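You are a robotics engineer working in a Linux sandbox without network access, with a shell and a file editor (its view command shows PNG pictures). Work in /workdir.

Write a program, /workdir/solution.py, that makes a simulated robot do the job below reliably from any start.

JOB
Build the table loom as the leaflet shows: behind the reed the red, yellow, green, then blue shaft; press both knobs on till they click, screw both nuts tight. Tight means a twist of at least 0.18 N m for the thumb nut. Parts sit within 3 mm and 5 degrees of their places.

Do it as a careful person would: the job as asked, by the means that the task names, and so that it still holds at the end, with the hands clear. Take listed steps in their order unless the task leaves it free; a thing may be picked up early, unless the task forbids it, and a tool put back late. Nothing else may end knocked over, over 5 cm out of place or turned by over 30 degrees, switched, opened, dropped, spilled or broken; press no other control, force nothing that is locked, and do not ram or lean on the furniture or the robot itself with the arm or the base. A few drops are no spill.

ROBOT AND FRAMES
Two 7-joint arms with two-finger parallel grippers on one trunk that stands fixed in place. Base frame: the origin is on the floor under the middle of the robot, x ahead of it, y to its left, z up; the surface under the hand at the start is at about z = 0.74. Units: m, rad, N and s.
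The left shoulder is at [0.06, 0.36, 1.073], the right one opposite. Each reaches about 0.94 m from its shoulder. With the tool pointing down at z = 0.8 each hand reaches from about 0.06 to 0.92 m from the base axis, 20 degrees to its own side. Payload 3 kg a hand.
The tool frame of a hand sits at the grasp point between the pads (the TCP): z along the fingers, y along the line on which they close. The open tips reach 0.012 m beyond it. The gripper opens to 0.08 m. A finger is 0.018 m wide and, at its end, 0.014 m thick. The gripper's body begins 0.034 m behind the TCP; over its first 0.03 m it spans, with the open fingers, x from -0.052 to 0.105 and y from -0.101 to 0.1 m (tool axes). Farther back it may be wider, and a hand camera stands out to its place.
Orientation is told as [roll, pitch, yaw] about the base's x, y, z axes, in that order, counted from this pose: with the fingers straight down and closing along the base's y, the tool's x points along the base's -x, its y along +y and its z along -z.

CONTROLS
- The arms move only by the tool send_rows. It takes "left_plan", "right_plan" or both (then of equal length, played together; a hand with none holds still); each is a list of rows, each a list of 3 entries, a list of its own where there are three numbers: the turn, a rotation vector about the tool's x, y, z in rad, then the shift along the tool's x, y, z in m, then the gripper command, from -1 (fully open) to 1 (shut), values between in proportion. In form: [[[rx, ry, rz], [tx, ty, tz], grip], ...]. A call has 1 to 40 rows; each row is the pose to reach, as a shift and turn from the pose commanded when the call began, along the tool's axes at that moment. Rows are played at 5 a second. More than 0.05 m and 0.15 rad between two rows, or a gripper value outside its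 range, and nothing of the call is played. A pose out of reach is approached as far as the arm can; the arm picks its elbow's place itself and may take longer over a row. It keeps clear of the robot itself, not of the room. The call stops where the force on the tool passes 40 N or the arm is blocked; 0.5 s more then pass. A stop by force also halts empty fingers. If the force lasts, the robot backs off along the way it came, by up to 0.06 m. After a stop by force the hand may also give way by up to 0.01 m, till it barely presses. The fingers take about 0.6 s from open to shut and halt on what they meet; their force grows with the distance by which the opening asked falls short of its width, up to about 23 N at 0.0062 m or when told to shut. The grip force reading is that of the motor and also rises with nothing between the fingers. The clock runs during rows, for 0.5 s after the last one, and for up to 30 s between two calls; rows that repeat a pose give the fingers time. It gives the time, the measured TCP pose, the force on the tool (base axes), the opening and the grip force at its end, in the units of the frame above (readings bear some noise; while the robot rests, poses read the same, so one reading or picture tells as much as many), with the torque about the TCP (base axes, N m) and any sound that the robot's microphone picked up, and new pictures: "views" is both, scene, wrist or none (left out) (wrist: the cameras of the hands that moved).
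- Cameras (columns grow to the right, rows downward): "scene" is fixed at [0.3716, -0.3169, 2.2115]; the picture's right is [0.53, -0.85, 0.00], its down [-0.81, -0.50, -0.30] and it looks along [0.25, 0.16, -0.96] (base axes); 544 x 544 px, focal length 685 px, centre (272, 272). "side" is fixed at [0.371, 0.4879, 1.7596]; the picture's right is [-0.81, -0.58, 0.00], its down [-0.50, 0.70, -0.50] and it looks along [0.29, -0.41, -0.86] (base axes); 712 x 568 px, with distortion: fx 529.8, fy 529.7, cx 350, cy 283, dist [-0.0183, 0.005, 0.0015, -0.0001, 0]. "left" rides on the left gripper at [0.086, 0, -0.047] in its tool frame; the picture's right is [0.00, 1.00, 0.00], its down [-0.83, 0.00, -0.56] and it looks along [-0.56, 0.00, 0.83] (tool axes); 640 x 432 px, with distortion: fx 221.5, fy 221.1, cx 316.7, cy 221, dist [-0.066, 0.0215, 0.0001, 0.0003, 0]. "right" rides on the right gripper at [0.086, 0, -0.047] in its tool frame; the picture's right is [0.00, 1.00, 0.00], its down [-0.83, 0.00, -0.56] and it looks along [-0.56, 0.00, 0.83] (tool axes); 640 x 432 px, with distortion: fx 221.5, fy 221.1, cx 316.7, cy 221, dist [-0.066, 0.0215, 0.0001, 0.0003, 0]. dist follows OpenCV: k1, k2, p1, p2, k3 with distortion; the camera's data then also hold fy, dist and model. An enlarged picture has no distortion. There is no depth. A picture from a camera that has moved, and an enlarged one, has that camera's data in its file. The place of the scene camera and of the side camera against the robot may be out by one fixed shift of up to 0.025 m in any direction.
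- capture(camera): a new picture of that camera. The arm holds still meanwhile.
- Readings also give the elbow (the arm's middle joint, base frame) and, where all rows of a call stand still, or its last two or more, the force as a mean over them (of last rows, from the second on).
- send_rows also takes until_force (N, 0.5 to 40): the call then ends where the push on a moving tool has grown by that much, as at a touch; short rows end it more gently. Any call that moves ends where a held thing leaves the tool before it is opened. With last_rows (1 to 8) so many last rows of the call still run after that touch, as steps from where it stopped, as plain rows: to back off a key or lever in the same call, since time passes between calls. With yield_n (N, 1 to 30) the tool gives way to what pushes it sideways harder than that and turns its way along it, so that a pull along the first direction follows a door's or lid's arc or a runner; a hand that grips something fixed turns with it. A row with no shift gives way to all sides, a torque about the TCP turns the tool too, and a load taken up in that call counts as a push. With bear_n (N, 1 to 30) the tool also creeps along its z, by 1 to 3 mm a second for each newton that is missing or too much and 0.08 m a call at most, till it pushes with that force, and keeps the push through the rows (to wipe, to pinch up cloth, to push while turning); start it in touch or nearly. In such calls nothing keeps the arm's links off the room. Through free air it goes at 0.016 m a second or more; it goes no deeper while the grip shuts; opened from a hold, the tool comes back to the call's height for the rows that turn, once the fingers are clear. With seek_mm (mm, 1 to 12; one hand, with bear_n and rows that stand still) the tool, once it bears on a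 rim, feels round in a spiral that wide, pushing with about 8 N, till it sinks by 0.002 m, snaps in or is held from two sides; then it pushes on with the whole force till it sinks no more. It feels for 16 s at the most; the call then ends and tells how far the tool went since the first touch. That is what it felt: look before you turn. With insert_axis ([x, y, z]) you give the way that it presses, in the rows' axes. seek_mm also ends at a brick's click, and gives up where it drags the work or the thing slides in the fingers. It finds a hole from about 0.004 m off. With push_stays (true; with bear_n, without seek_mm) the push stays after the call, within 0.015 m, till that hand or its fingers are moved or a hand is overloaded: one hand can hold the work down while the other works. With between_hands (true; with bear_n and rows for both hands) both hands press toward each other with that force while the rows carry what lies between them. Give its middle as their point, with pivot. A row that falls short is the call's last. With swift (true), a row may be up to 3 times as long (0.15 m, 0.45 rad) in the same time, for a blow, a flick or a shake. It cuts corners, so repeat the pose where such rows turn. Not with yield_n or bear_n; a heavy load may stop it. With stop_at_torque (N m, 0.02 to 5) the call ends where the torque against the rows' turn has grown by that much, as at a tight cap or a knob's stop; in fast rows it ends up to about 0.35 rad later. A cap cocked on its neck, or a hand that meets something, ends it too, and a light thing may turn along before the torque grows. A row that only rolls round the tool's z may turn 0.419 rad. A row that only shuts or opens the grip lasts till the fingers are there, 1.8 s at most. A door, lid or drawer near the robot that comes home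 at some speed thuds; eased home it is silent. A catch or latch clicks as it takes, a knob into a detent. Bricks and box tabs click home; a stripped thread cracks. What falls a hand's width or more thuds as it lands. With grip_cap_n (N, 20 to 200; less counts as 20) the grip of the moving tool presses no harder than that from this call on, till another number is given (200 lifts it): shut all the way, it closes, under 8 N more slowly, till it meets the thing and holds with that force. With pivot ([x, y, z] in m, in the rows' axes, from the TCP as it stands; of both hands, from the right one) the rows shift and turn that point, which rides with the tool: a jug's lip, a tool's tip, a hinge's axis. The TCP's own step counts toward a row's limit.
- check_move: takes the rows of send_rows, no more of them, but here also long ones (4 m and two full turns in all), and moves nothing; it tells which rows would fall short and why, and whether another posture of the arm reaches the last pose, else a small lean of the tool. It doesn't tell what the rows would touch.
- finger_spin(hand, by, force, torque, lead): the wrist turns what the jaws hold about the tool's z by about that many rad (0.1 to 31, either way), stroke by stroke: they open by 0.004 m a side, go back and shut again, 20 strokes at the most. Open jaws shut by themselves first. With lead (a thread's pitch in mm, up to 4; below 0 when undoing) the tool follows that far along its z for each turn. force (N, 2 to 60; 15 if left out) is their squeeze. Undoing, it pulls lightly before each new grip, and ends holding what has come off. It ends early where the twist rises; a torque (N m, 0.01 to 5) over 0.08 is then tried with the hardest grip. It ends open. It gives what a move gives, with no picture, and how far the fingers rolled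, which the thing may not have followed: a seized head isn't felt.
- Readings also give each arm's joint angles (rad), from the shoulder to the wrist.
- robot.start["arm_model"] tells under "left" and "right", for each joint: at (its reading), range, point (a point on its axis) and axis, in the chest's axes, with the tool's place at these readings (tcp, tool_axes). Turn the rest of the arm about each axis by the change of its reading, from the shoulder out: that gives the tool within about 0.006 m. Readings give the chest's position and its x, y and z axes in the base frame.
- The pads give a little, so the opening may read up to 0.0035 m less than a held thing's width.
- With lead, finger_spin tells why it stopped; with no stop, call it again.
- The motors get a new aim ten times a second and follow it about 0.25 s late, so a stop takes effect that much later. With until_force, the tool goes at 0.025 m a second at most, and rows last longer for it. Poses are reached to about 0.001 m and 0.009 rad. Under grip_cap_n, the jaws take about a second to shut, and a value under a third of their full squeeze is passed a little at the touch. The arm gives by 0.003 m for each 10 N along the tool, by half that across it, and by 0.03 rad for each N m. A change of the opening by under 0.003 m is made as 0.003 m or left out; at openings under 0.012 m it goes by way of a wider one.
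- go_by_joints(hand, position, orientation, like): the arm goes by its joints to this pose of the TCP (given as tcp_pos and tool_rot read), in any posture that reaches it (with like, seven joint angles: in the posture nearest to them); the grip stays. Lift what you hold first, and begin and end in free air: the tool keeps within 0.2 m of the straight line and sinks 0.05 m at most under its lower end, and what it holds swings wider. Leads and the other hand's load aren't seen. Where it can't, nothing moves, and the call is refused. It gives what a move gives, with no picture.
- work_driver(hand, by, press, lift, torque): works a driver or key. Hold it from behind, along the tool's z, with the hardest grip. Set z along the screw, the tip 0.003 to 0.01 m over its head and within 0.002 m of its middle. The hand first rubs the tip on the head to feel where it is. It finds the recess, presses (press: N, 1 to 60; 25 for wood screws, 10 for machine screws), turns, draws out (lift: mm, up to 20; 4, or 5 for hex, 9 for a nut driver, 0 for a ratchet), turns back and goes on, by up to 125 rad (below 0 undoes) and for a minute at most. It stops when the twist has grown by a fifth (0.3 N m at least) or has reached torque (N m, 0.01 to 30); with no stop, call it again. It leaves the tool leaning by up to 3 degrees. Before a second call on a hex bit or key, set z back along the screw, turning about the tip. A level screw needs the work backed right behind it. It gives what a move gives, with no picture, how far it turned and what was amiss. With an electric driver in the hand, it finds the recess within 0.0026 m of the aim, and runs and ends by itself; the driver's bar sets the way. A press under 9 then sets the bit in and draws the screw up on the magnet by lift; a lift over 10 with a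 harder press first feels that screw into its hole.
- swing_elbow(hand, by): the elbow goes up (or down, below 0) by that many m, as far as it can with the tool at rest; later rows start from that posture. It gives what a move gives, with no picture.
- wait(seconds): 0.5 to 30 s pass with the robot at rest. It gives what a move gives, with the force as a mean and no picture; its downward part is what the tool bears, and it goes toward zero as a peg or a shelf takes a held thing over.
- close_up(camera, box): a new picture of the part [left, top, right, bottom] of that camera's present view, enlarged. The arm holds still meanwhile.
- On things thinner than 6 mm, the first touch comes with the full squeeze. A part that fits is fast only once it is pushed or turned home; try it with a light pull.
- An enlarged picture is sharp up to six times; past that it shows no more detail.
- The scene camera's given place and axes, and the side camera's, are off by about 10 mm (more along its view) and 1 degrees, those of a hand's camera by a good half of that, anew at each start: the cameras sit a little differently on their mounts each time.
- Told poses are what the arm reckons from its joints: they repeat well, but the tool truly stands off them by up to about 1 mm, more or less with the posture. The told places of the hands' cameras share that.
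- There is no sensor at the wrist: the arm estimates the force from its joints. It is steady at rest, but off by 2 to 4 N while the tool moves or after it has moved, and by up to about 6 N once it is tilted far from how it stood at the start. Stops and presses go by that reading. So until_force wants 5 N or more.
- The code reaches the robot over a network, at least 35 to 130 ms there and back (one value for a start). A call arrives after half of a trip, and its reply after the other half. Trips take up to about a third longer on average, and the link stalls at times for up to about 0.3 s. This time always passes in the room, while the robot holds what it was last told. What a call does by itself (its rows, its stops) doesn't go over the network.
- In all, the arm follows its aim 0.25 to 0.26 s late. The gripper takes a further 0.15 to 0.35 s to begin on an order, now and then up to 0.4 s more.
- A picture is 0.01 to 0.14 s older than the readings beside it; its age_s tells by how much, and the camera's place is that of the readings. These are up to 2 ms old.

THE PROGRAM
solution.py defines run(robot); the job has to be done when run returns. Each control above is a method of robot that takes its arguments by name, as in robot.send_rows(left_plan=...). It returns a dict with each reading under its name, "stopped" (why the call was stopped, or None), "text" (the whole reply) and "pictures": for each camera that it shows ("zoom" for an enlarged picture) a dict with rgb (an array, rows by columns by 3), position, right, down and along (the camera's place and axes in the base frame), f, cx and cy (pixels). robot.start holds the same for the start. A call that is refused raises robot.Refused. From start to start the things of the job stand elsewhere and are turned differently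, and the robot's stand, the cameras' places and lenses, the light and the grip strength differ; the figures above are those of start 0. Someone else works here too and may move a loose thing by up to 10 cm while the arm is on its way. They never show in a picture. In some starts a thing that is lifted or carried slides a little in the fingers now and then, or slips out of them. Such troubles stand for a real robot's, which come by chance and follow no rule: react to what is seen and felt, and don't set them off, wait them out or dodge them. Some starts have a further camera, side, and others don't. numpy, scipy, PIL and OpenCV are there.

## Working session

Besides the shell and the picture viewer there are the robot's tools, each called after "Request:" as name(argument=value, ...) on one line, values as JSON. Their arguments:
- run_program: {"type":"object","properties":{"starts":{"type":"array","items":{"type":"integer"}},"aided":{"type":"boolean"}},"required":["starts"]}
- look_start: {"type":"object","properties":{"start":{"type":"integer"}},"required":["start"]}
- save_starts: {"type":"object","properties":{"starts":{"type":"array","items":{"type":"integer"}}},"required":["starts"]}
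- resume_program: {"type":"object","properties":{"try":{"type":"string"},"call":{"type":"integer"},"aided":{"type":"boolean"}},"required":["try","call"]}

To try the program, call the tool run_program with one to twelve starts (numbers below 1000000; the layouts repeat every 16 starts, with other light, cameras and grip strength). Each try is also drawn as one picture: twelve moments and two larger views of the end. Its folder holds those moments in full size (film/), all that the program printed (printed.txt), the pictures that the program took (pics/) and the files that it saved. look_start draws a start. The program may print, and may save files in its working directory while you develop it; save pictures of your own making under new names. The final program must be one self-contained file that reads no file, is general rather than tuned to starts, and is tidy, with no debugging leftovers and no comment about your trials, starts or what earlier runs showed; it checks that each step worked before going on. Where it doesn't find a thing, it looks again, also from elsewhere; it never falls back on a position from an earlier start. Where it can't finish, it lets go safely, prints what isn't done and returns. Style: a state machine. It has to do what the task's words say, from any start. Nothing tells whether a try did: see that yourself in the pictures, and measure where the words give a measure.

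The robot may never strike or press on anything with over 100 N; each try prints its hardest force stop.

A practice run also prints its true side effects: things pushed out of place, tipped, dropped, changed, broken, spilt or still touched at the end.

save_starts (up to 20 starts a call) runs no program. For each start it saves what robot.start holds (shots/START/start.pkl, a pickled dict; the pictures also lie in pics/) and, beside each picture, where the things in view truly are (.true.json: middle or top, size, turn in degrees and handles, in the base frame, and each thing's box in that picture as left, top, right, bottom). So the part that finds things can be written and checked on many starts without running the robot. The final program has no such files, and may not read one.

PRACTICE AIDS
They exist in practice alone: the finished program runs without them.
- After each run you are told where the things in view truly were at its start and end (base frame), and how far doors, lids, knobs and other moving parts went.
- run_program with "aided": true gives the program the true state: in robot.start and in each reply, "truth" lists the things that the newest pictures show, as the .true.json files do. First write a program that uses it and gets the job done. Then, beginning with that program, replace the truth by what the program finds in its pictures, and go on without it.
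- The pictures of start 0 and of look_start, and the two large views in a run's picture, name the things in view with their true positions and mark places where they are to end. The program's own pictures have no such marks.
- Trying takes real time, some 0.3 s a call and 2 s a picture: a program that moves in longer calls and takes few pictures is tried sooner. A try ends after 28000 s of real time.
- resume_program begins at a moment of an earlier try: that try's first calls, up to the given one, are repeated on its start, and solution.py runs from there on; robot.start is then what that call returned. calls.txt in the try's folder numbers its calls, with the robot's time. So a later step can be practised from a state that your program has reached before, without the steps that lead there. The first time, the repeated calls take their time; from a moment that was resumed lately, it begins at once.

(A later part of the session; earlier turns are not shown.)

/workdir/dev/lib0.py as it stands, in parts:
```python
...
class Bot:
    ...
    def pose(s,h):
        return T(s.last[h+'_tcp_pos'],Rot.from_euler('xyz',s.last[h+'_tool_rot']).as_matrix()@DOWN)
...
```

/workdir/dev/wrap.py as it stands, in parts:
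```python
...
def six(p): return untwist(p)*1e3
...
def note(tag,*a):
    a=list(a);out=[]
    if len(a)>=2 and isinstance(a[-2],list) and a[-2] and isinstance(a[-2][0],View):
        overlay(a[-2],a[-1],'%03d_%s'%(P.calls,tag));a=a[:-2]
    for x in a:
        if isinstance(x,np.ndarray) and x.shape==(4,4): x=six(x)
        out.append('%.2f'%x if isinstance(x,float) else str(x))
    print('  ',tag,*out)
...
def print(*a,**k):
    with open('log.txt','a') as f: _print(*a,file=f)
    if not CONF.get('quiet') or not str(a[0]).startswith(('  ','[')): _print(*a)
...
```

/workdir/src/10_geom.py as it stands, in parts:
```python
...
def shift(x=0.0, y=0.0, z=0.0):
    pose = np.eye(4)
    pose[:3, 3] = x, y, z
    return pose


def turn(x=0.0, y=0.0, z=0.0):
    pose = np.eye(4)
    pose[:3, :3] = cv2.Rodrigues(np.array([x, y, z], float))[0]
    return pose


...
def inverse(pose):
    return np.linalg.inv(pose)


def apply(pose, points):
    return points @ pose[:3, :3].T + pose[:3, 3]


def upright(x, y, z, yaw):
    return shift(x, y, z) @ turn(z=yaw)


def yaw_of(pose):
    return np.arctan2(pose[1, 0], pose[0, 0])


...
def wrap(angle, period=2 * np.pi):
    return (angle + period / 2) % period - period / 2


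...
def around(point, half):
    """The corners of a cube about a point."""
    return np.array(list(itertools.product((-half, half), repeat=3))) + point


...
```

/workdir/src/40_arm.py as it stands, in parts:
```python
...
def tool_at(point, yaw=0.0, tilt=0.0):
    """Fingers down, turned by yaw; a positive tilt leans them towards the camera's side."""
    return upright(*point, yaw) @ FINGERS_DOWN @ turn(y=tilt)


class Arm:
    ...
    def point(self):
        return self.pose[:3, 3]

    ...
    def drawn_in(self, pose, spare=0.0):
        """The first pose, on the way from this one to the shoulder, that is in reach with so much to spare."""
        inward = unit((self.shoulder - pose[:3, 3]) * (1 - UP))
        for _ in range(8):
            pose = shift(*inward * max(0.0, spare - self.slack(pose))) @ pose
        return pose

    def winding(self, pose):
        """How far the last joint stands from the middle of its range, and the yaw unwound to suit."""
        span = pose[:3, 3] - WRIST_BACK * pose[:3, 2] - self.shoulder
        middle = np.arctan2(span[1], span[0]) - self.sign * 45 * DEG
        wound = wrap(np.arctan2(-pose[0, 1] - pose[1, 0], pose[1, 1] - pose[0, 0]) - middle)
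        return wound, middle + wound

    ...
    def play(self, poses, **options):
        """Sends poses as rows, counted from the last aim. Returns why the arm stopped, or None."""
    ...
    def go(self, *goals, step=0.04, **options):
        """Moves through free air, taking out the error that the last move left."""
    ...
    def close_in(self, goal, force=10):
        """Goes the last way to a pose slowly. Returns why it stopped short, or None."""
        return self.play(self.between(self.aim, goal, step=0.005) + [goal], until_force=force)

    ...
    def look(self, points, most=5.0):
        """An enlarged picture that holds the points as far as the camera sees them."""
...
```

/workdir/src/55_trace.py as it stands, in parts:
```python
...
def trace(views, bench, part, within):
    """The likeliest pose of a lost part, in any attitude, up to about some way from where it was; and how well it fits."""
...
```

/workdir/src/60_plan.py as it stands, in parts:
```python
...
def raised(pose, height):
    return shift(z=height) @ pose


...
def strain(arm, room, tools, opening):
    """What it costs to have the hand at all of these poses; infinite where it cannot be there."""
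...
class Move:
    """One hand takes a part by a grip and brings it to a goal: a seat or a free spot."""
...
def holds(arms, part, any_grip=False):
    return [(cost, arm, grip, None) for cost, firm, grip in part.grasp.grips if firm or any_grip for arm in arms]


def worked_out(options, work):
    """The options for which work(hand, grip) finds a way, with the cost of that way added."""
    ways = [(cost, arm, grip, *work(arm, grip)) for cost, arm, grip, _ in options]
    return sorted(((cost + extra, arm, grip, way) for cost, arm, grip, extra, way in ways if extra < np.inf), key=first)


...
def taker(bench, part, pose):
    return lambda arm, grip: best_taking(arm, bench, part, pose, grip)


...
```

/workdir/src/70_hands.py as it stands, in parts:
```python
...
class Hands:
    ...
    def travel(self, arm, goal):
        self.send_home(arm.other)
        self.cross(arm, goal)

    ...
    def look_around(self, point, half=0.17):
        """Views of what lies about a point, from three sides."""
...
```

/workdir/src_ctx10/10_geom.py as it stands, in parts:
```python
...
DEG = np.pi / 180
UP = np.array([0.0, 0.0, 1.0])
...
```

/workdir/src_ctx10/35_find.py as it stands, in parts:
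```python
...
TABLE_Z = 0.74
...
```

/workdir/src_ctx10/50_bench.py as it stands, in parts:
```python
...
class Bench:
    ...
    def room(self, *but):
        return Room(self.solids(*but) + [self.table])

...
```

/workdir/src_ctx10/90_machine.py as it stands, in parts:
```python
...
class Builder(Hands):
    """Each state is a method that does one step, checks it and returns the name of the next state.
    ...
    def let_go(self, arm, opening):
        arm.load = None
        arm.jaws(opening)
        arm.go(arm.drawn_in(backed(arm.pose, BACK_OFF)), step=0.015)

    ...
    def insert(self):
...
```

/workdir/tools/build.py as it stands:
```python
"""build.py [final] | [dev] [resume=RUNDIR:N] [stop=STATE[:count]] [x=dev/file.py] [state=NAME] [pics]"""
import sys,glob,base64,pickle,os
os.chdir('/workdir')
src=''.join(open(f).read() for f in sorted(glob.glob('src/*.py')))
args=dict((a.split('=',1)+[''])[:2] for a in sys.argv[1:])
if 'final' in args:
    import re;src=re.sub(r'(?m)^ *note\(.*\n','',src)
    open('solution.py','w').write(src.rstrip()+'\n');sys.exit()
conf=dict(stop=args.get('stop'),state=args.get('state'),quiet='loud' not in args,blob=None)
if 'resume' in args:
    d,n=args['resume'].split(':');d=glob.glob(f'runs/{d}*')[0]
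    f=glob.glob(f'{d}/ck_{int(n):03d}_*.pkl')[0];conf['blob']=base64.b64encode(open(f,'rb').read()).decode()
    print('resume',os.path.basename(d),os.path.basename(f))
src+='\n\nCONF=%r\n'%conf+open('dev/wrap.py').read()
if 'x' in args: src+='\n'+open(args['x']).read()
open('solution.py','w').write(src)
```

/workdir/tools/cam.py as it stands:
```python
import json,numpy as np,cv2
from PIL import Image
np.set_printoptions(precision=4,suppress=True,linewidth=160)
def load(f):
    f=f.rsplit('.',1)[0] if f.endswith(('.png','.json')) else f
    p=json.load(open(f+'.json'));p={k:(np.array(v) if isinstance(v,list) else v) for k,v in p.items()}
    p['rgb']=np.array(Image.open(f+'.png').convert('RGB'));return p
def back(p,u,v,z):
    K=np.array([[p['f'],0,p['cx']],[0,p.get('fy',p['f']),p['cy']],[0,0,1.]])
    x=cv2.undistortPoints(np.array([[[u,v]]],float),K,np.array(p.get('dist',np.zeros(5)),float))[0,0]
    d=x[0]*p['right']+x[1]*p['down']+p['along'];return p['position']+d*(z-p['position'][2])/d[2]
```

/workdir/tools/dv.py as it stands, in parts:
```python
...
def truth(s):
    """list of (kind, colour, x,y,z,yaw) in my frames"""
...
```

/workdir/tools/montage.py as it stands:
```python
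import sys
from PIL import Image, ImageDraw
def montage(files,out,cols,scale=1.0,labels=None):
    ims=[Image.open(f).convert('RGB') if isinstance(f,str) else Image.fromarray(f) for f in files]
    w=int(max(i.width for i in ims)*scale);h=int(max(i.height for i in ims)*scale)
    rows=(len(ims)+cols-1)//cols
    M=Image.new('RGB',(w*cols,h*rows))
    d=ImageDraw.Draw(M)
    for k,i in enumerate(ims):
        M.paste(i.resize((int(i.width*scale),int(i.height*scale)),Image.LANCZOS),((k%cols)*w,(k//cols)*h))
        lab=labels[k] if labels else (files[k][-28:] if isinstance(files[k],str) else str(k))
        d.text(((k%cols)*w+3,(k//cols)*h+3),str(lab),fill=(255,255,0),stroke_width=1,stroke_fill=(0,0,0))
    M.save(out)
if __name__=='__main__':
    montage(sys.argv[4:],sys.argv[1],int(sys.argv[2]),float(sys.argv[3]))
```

```bash
cd /workdir && cat > dev/x_lay.py <<'E'
def told(part): 
    p=part.pose;return '%s yaw %4.0f up %s'%(' '.join('%.3f'%x for x in apply(p,part.shape.middle)),yaw_of(p)/DEG,' '.join('%5.2f'%x for x in p[2,:3]))
def lay(self,part,goal):
    """takes a part and lets it go at goal (a rolled pose)"""
    bench=self.bench
    tk=worked_out(holds(self.arms,part),taker(bench,part,part.pose))
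    opts=[(c+strain(arm,bench.room(part),[goal@s@grip],.05),arm,grip,t,goal@s) for c,arm,grip,t in tk[:60] for s in part.grasp.spins]
    c,arm,grip,taking,goal=min(opts,key=first);print('LAY',part.name,arm.name,c)
    self.move=Move(c,arm,part,grip,taking,goal)
    Builder.__dict__['sight'](self);Builder.__dict__['take'](self)
    arm.go(raised(arm.pose,.025),step=.008)
    self.travel(arm,goal@grip)
    part.pose=arm.pose@arm.held
    self.let_go(arm,.075);self.move=None
E
cat dev/x_lay.py > dev/x_drag.py; cat >> dev/x_drag.py <<'E'
def _choose(self):
    bench=self.bench;arm=self.arms[1]
    front=min((p for p in bench.parts if p.kind.form=='shaft'),key=lambda p:p.pose[0,3]);yc=front.pose[1,3]
    def find(part,views):
        part.pose,m=trace(views,bench,part,.25);print('FOUND %.2f'%m,told(part));note('found',views,[(part.shape,part.pose)])
    def drag(part,dx,dy,dyaw,force,tilt=0,rows=14):
        top=apply(part.pose,part.shape.middle)+part.shape.bounds[1,1]*UP
        yaw=min((yaw_of(part.pose)+s*np.pi/2 for s in(-1,1)),key=lambda a:abs(arm.winding(tool_at(top,a+dyaw*DEG/2))[0]))
        tools=[tool_at(top+(dx*s,dy*s,.012),yaw+dyaw*DEG*s,tilt*DEG) for s in np.linspace(0,1,rows+1)]
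        arm.opening=.065
        self.travel(arm,raised(tools[0],.03));st=arm.close_in(raised(tools[0],-.012),6)
        dz=arm.point[2]-tools[0][2,3];print('touch',st,'dz %.1f'%(dz*1e3),arm.force)
        t0=arm.pose;arm.aim=arm.pose
        st=arm.play([raised(t,dz) for t in tools[:1]*2+tools[1:]+tools[-1:]*2],bear_n=force)
        print('DRAG',part.name,dx,dy,dyaw,'N',force,'tilt',tilt,st,'force',arm.force,'tq',arm.torque,'end',six(inverse(raised(tools[-1],dz))@arm.pose))
        part.pose=want=tools[-1]@inverse(tools[0])@part.pose
        arm.go(raised(arm.pose,.04),step=.02);arm.go(arm.drawn_in(raised(arm.pose,.14)@shift(.04)))
        find(part,[arm.look(around(apply(want,part.shape.middle),.12)*(1-UP)+TABLE_Z*UP)])
        print('SLIP mm',(apply(part.pose,part.shape.middle)-apply(want,part.shape.middle))*1e3,'yaw %.0f'%(wrap(yaw_of(part.pose)-yaw_of(want),np.pi)/DEG))
    for part in (front,):
        lay(self,part,upright(.56,yc-.28,TABLE_Z+.008,-90*DEG)@turn(x=-25*DEG))
        find(part,self.look_around(part.pose[:3,3]))
        for a in [(0,-.04,0,8),(0,0,40,8),(0,0,-40,16),(0,.04,40,8),(0,-.04,-40,8),(.03,0,0,8,30),(-.03,0,0,8,30),(0,.03,0,8,30)]:
            try: drag(part,*a)
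            except (Setback,P.Refused) as e: print('setback',e)
    raise Stop
Builder.choose=_choose
E
python3 - <<'E'
import sys;sys.path.insert(0,'/workdir/tools')
from dv import truth
for s in range(16):
    t=truth(s);yc=[r for r in t if r[0]=='reed'][0][2]
    print(s,'yc %.2f'%yc,[(r[0],round(r[1],2),round(r[2]-yc,2)) for r in t if r[0] in('post','reed')],[r[0][0] for r in sorted(t,key=lambda r:r[1]) if r[0] in('red','yellow','green','blue','reed')])
E
python3 tools/build.py x=dev/x_drag.py loud
```

```text
0 yc -0.34 [('post', 0.91, -0.13), ('post', 0.7, -0.21), ('reed', 0.92, 0.0)] ['y', 'b', 'r', 'g', 'r']
1 yc -0.34 [('post', 0.91, -0.12), ('post', 0.87, -0.22), ('reed', 0.92, 0.0)] ['y', 'b', 'r', 'g', 'r']
2 yc -0.44 [('post', 0.87, -0.13), ('post', 0.73, -0.2), ('reed', 0.92, 0.0)] ['y', 'b', 'r', 'g', 'r']
3 yc -0.39 [('post', 0.78, -0.14), ('post', 0.93, -0.15), ('reed', 0.92, 0.0)] ['y', 'b', 'r', 'g', 'r']
4 yc -0.44 [('post', 0.87, -0.14), ('post', 0.9, -0.25), ('reed', 0.92, 0.0)] ['y', 'b', 'r', 'g', 'r']
5 yc -0.39 [('post', 0.92, -0.16), ('post', 0.75, -0.22), ('reed', 0.92, 0.0)] ['y', 'b', 'r', 'g', 'r']
6 yc -0.39 [('post', 0.91, -0.17), ('post', 0.68, -0.26), ('reed', 0.92, 0.0)] ['y', 'b', 'r', 'g', 'r']
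7 yc -0.24 [('post', 0.86, -0.14), ('post', 0.82, -0.27), ('reed', 0.92, 0.0)] ['y', 'b', 'r', 'g', 'r']
8 yc -0.24 [('post', 0.93, -0.13), ('post', 0.84, -0.24), ('reed', 0.92, 0.0)] ['y', 'b', 'r', 'g', 'r']
9 yc -0.39 [('post', 0.79, -0.14), ('post', 0.9, -0.21), ('reed', 0.92, 0.0)] ['y', 'b', 'r', 'g', 'r']
10 yc -0.34 [('post', 0.84, -0.13), ('post', 0.79, -0.26), ('reed', 0.92, 0.0)] ['y', 'b', 'r', 'g', 'r']
11 yc -0.34 [('post', 0.87, -0.16), ('post', 0.69, -0.22), ('reed', 0.92, 0.0)] ['y', 'b', 'r', 'g', 'r']
12 yc -0.29 [('post', 0.86, -0.13), ('post', 0.72, -0.22), ('reed', 0.92, 0.0)] ['y', 'b', 'r', 'g', 'r']
13 yc -0.34 [('post', 0.81, -0.14), ('post', 0.8, -0.23), ('reed', 0.92, 0.0)] ['y', 'b', 'r', 'g', 'r']
14 yc -0.34 [('post', 0.84, -0.15), ('post', 0.69, -0.25), ('reed', 0.92, 0.0)] ['y', 'b', 'r', 'g', 'r']
15 yc -0.34 [('post', 0.86, -0.14), ('post', 0.92, -0.22), ('reed', 0.92, 0.0)] ['y', 'b', 'r', 'g', 'r']
```

Request:
run_program(starts=[1])

```text
start 1: the program ran to its end; ended at 318 s after 121 calls; force stops 0; side effects: none; picture: runs/048_start1/film.png
truly, at the start (base frame, m): loom base middle [0.784, -0.063, 0.753], turned -92.0 degrees; loom side middle [0.788, 0.372, 0.79], turned -92.0 degrees; breast beam middle [0.839, 0.122, 0.753], turned -175.0 degrees; castle post middle [0.906, -0.457, 0.837], turned -95.0 degrees; loom side middle [0.737, 0.483, 0.79], turned -85.0 degrees; breast beam middle [0.759, 0.174, 0.753], turned 4.0 degrees; castle post middle [0.867, -0.557, 0.837], turned -68.0 degrees; cloth roller middle [0.588, -0.373, 0.761], turned 0.0 degrees; warp roller middle [0.662, -0.373, 0.761], turned 180.0 degrees; red heddle shaft middle [0.84, -0.34, 0.797], turned -90.0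 degrees; yellow heddle shaft middle [0.756, -0.34, 0.797], turned -90.0 degrees; green heddle shaft middle [0.882, -0.34, 0.797], turned -90.0 degrees; blue heddle shaft middle [0.798, -0.34, 0.797], turned -90.0 degrees; loom reed middle [0.924, -0.34, 0.812], turned -90.0 degrees; reed cap middle [0.813, 0.244, 0.752], turned -2.0 degrees; castle top middle [0.83, 0.307, 0.748], turned -4.0 degrees
truly, at the end (base frame, m): loom base middle [0.784, -0.063, 0.753], turned -92.0 degrees; loom side middle [0.788, 0.372, 0.79], turned -92.0 degrees; breast beam middle [0.839, 0.122, 0.753], turned -175.0 degrees; castle post middle [0.906, -0.457, 0.837], turned -95.0 degrees; loom side middle [0.737, 0.483, 0.79], turned -85.0 degrees; breast beam middle [0.759, 0.174, 0.753], turned 4.0 degrees; castle post middle [0.867, -0.557, 0.837], turned -68.0 degrees; cloth roller middle [0.588, -0.373, 0.761], turned 0.0 degrees; warp roller middle [0.662, -0.373, 0.761], turned -180.0 degrees; red heddle shaft middle [0.84, -0.34, 0.797], turned -90.0 degrees; yellow heddle shaft middle [0.602, -0.622, 0.743], turned -99.0 degrees; green heddle shaft middle [0.882, -0.34, 0.797], turned -90.0 degrees; blue heddle shaft middle [0.798, -0.34, 0.797], turned -90.0 degrees; loom reed middle [0.924, -0.34, 0.812], turned -90.0 degrees; reed cap middle [0.813, 0.244, 0.752], turned -2.0 degrees; castle top middle [0.83, 0.307, 0.748], turned -4.0 degrees
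.596 -0.637 0.746 yaw  -95 up -0.00 -1.00 -0.05
   found
SLIP mm [2.7 3.7 1.5] yaw 34
touch stopped in row 10 (right hand): the force on the tool changed by as much as was asked; the commanded pose now lies on the row's line, as far along as the tool got dz -5.2 [ 0.3 -0.8  0.5]
DRAG yellow shaft 0 0.04 40 N 8 tilt 0 None force [ 1.5 -1.8  6.9] tq [ 0.3 -0.  -0.1] end [-0.1 -1.1  0.3  2.  -2.   1.2]
   trace yellow shaft [(1.82, 0.62), (1.8, 0.76), (1.78, 0.58)]
FOUND 0.62 0.594 -0.618 0.746 yaw   94 up -0.01  1.00 -0.05
   found
SLIP mm [ -2.7 -21.6  -0.1] yaw -31
touch stopped in row 10 (right hand): the force on the tool changed by as much as was asked; the commanded pose now lies on the row's line, as far along as the tool got dz -5.1 [-0.5 -0.2 -0.5]
DRAG yellow shaft 0 -0.04 -40 N 8 tilt 0 None force [-1.6  3.4  8.8] tq [ 0.   0.2 -0.1] end [ 1.2  0.9  0.3  0.  -4.   0.1]
   trace yellow shaft [(1.93, 0.66), (1.99, 0.65), (1.99, 0.58)]
FOUND 0.65 0.597 -0.634 0.745 yaw  -98 up -0.01 -1.00 -0.04
   found
SLIP mm [ 3.1 24.7 -1.1] yaw 28
touch stopped in row 9 (right hand): the force on the tool changed by as much as was asked; the commanded pose now lies on the row's line, as far along as the tool got dz -1.1 [-1.3 -0.5  1.3]
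DRAG yellow shaft 0.03 0 0 N 8 tilt 30 None force [-7.6  0.7 15.9] tq [-0.1 -0.2  0.1] end [ 2.8 -2.   2.  -0.7 -0.6  1.2]
   trace yellow shaft [(2.02, 0.54), (2.03, 0.48), (1.95, 0.6)]
FOUND 0.48 0.621 -0.635 0.748 yaw  -99 up  0.00 -1.00 -0.08
   found
SLIP mm [-5.5 -1.7  3. ] yaw -1
touch stopped in row 9 (right hand): the force on the tool changed by as much as was asked; the commanded pose now lies on the row's line, as far along as the tool got dz -4.1 [-0.6  0.3  0.7]
DRAG yellow shaft -0.03 0 0 N 8 tilt 30 None force [1.  0.  7.4] tq [ 0.1 -0.1 -0.1] end [-0.7  0.7 -0.  -3.1 -0.6  5.4]
   trace yellow shaft [(2.03, 0.51), (1.96, 0.62), (2.07, 0.47)]
FOUND 0.47 0.603 -0.635 0.747 yaw  -99 up  0.01 -1.00 -0.06
   found
SLIP mm [11.6  0.6 -1.1] yaw -0
touch stopped in row 9 (right hand): the force on the tool changed by as much as was asked; the commanded pose now lies on the row's line, as far along as the tool got dz -3.0 [-0.6  0.4  0.4]
DRAG yellow shaft 0 0.03 0 N 8 tilt 30 None force [-0.7 -4.2  9.8] tq [ 0.1 -0.2 -0.1] end [ 0.7 -1.7  0.6  2.8 -8.6 -1.3]
   trace yellow shaft [(1.75, 0.62), (1.8, 0.51), (1.7, 0.59)]
FOUND 0.51 0.601 -0.620 0.747 yaw  -99 up  0.01 -1.00 -0.06
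   found
SLIP mm [ -1.6 -14.9  -0. ] yaw 0
```

```bash
cd /workdir; grep -v "^   trace\|^   found" runs/048_start1/log.txt | sed 's/stopped in row.*got//' | tail -42; ls runs/048_start1/ov_*found*
```

```text
   calibrate [np.float64(0.65), np.float64(0.87)] [ -4.5  -0.2   4.   -3.1  -2.9 -11.1] [  784.3   -62.5   739.1    -0.4    -0.7 -1610.4]
   calibrate [np.float64(0.85), np.float64(0.62)] [-2.1  3.4  1.1  1.2  3.4  2.9] [  783.4   -62.8   739.1    -0.7    -0.5 -1611.2]
   stock []
[2] choose c47 t95 
LAY yellow shaft right 0.5425029942747464
[3] sight c47 t95 park yellow shaft r
   sight 0.92 [-1.2 -0.6  0.   0.7 -0.8  7.8]
[4] take c51 t129 
   take 5.60 [-0.6  0.5 -0.3  2.8 -6.2  2.8] [-0.5  1.1  1.9]
FOUND 0.73 0.595 -0.621 0.743 yaw  -93 up -0.00 -1.00 -0.02
touch  dz -1.8 [-0.1 -1.1  0.4]
DRAG yellow shaft 0 -0.04 0 N 8 tilt 0 None force [-1.3  2.3  6.1] tq [ 0.1  0.1 -0. ] end [-0.1  0.2  0.3  0.   0.   1. ]
FOUND 0.56 0.597 -0.638 0.742 yaw  -93 up  0.00 -1.00 -0.00
SLIP mm [ 2.1 23.4 -1.1] yaw -0
touch  dz -1.1 [0.2 0.4 0.6]
DRAG yellow shaft 0 0 40 N 8 tilt 0 None force [-1.4  0.7  7.8] tq [ 0.1  0.1 -0.2] end [0.5 0.2 0.1 0.  0.  5.2]
FOUND 0.58 0.594 -0.640 0.745 yaw   92 up  0.01  1.00 -0.04
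SLIP mm [-3.2 -2.7  2.7] yaw -35
touch  dz -3.6 [-0.7  0.9  2.4]
DRAG yellow shaft 0 0 -40 N 16 tilt 0 None force [-3.1 -0.2 18.4] tq [0.1 0.1 0.1] end [-2.6  0.3  0.2 -0.  -9.  -7.4]
FOUND 0.56 0.596 -0.637 0.746 yaw  -95 up -0.00 -1.00 -0.05
SLIP mm [2.7 3.7 1.5] yaw 34
touch  dz -5.2 [ 0.3 -0.8  0.5]
DRAG yellow shaft 0 0.04 40 N 8 tilt 0 None force [ 1.5 -1.8  6.9] tq [ 0.3 -0.  -0.1] end [-0.1 -1.1  0.3  2.  -2.   1.2]
FOUND 0.62 0.594 -0.618 0.746 yaw   94 up -0.01  1.00 -0.05
SLIP mm [ -2.7 -21.6  -0.1] yaw -31
touch  dz -5.1 [-0.5 -0.2 -0.5]
DRAG yellow shaft 0 -0.04 -40 N 8 tilt 0 None force [-1.6  3.4  8.8] tq [ 0.   0.2 -0.1] end [ 1.2  0.9  0.3  0.  -4.   0.1]
FOUND 0.65 0.597 -0.634 0.745 yaw  -98 up -0.01 -1.00 -0.04
SLIP mm [ 3.1 24.7 -1.1] yaw 28
touch  dz -1.1 [-1.3 -0.5  1.3]
DRAG yellow shaft 0.03 0 0 N 8 tilt 30 None force [-7.6  0.7 15.9] tq [-0.1 -0.2  0.1] end [ 2.8 -2.   2.  -0.7 -0.6  1.2]
FOUND 0.48 0.621 -0.635 0.748 yaw  -99 up  0.00 -1.00 -0.08
SLIP mm [-5.5 -1.7  3. ] yaw -1
touch  dz -4.1 [-0.6  0.3  0.7]
DRAG yellow shaft -0.03 0 0 N 8 tilt 30 None force [1.  0.  7.4] tq [ 0.1 -0.1 -0.1] end [-0.7  0.7 -0.  -3.1 -0.6  5.4]
FOUND 0.47 0.603 -0.635 0.747 yaw  -99 up  0.01 -1.00 -0.06
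SLIP mm [11.6  0.6 -1.1] yaw -0
touch  dz -3.0 [-0.6  0.4  0.4]
DRAG yellow shaft 0 0.03 0 N 8 tilt 30 None force [-0.7 -4.2  9.8] tq [ 0.1 -0.2 -0.1] end [ 0.7 -1.7  0.6  2.8 -8.6 -1.3]
FOUND 0.51 0.601 -0.620 0.747 yaw  -99 up  0.01 -1.00 -0.06
SLIP mm [ -1.6 -14.9  -0. ] yaw 0
runs/048_start1/ov_065_found.jpg
runs/048_start1/ov_072_found.jpg
runs/048_start1/ov_079_found.jpg
runs/048_start1/ov_086_found.jpg
runs/048_start1/ov_093_found.jpg
runs/048_start1/ov_100_found.jpg
runs/048_start1/ov_107_found.jpg
runs/048_start1/ov_114_found.jpg
runs/048_start1/ov_121_found.jpg
```

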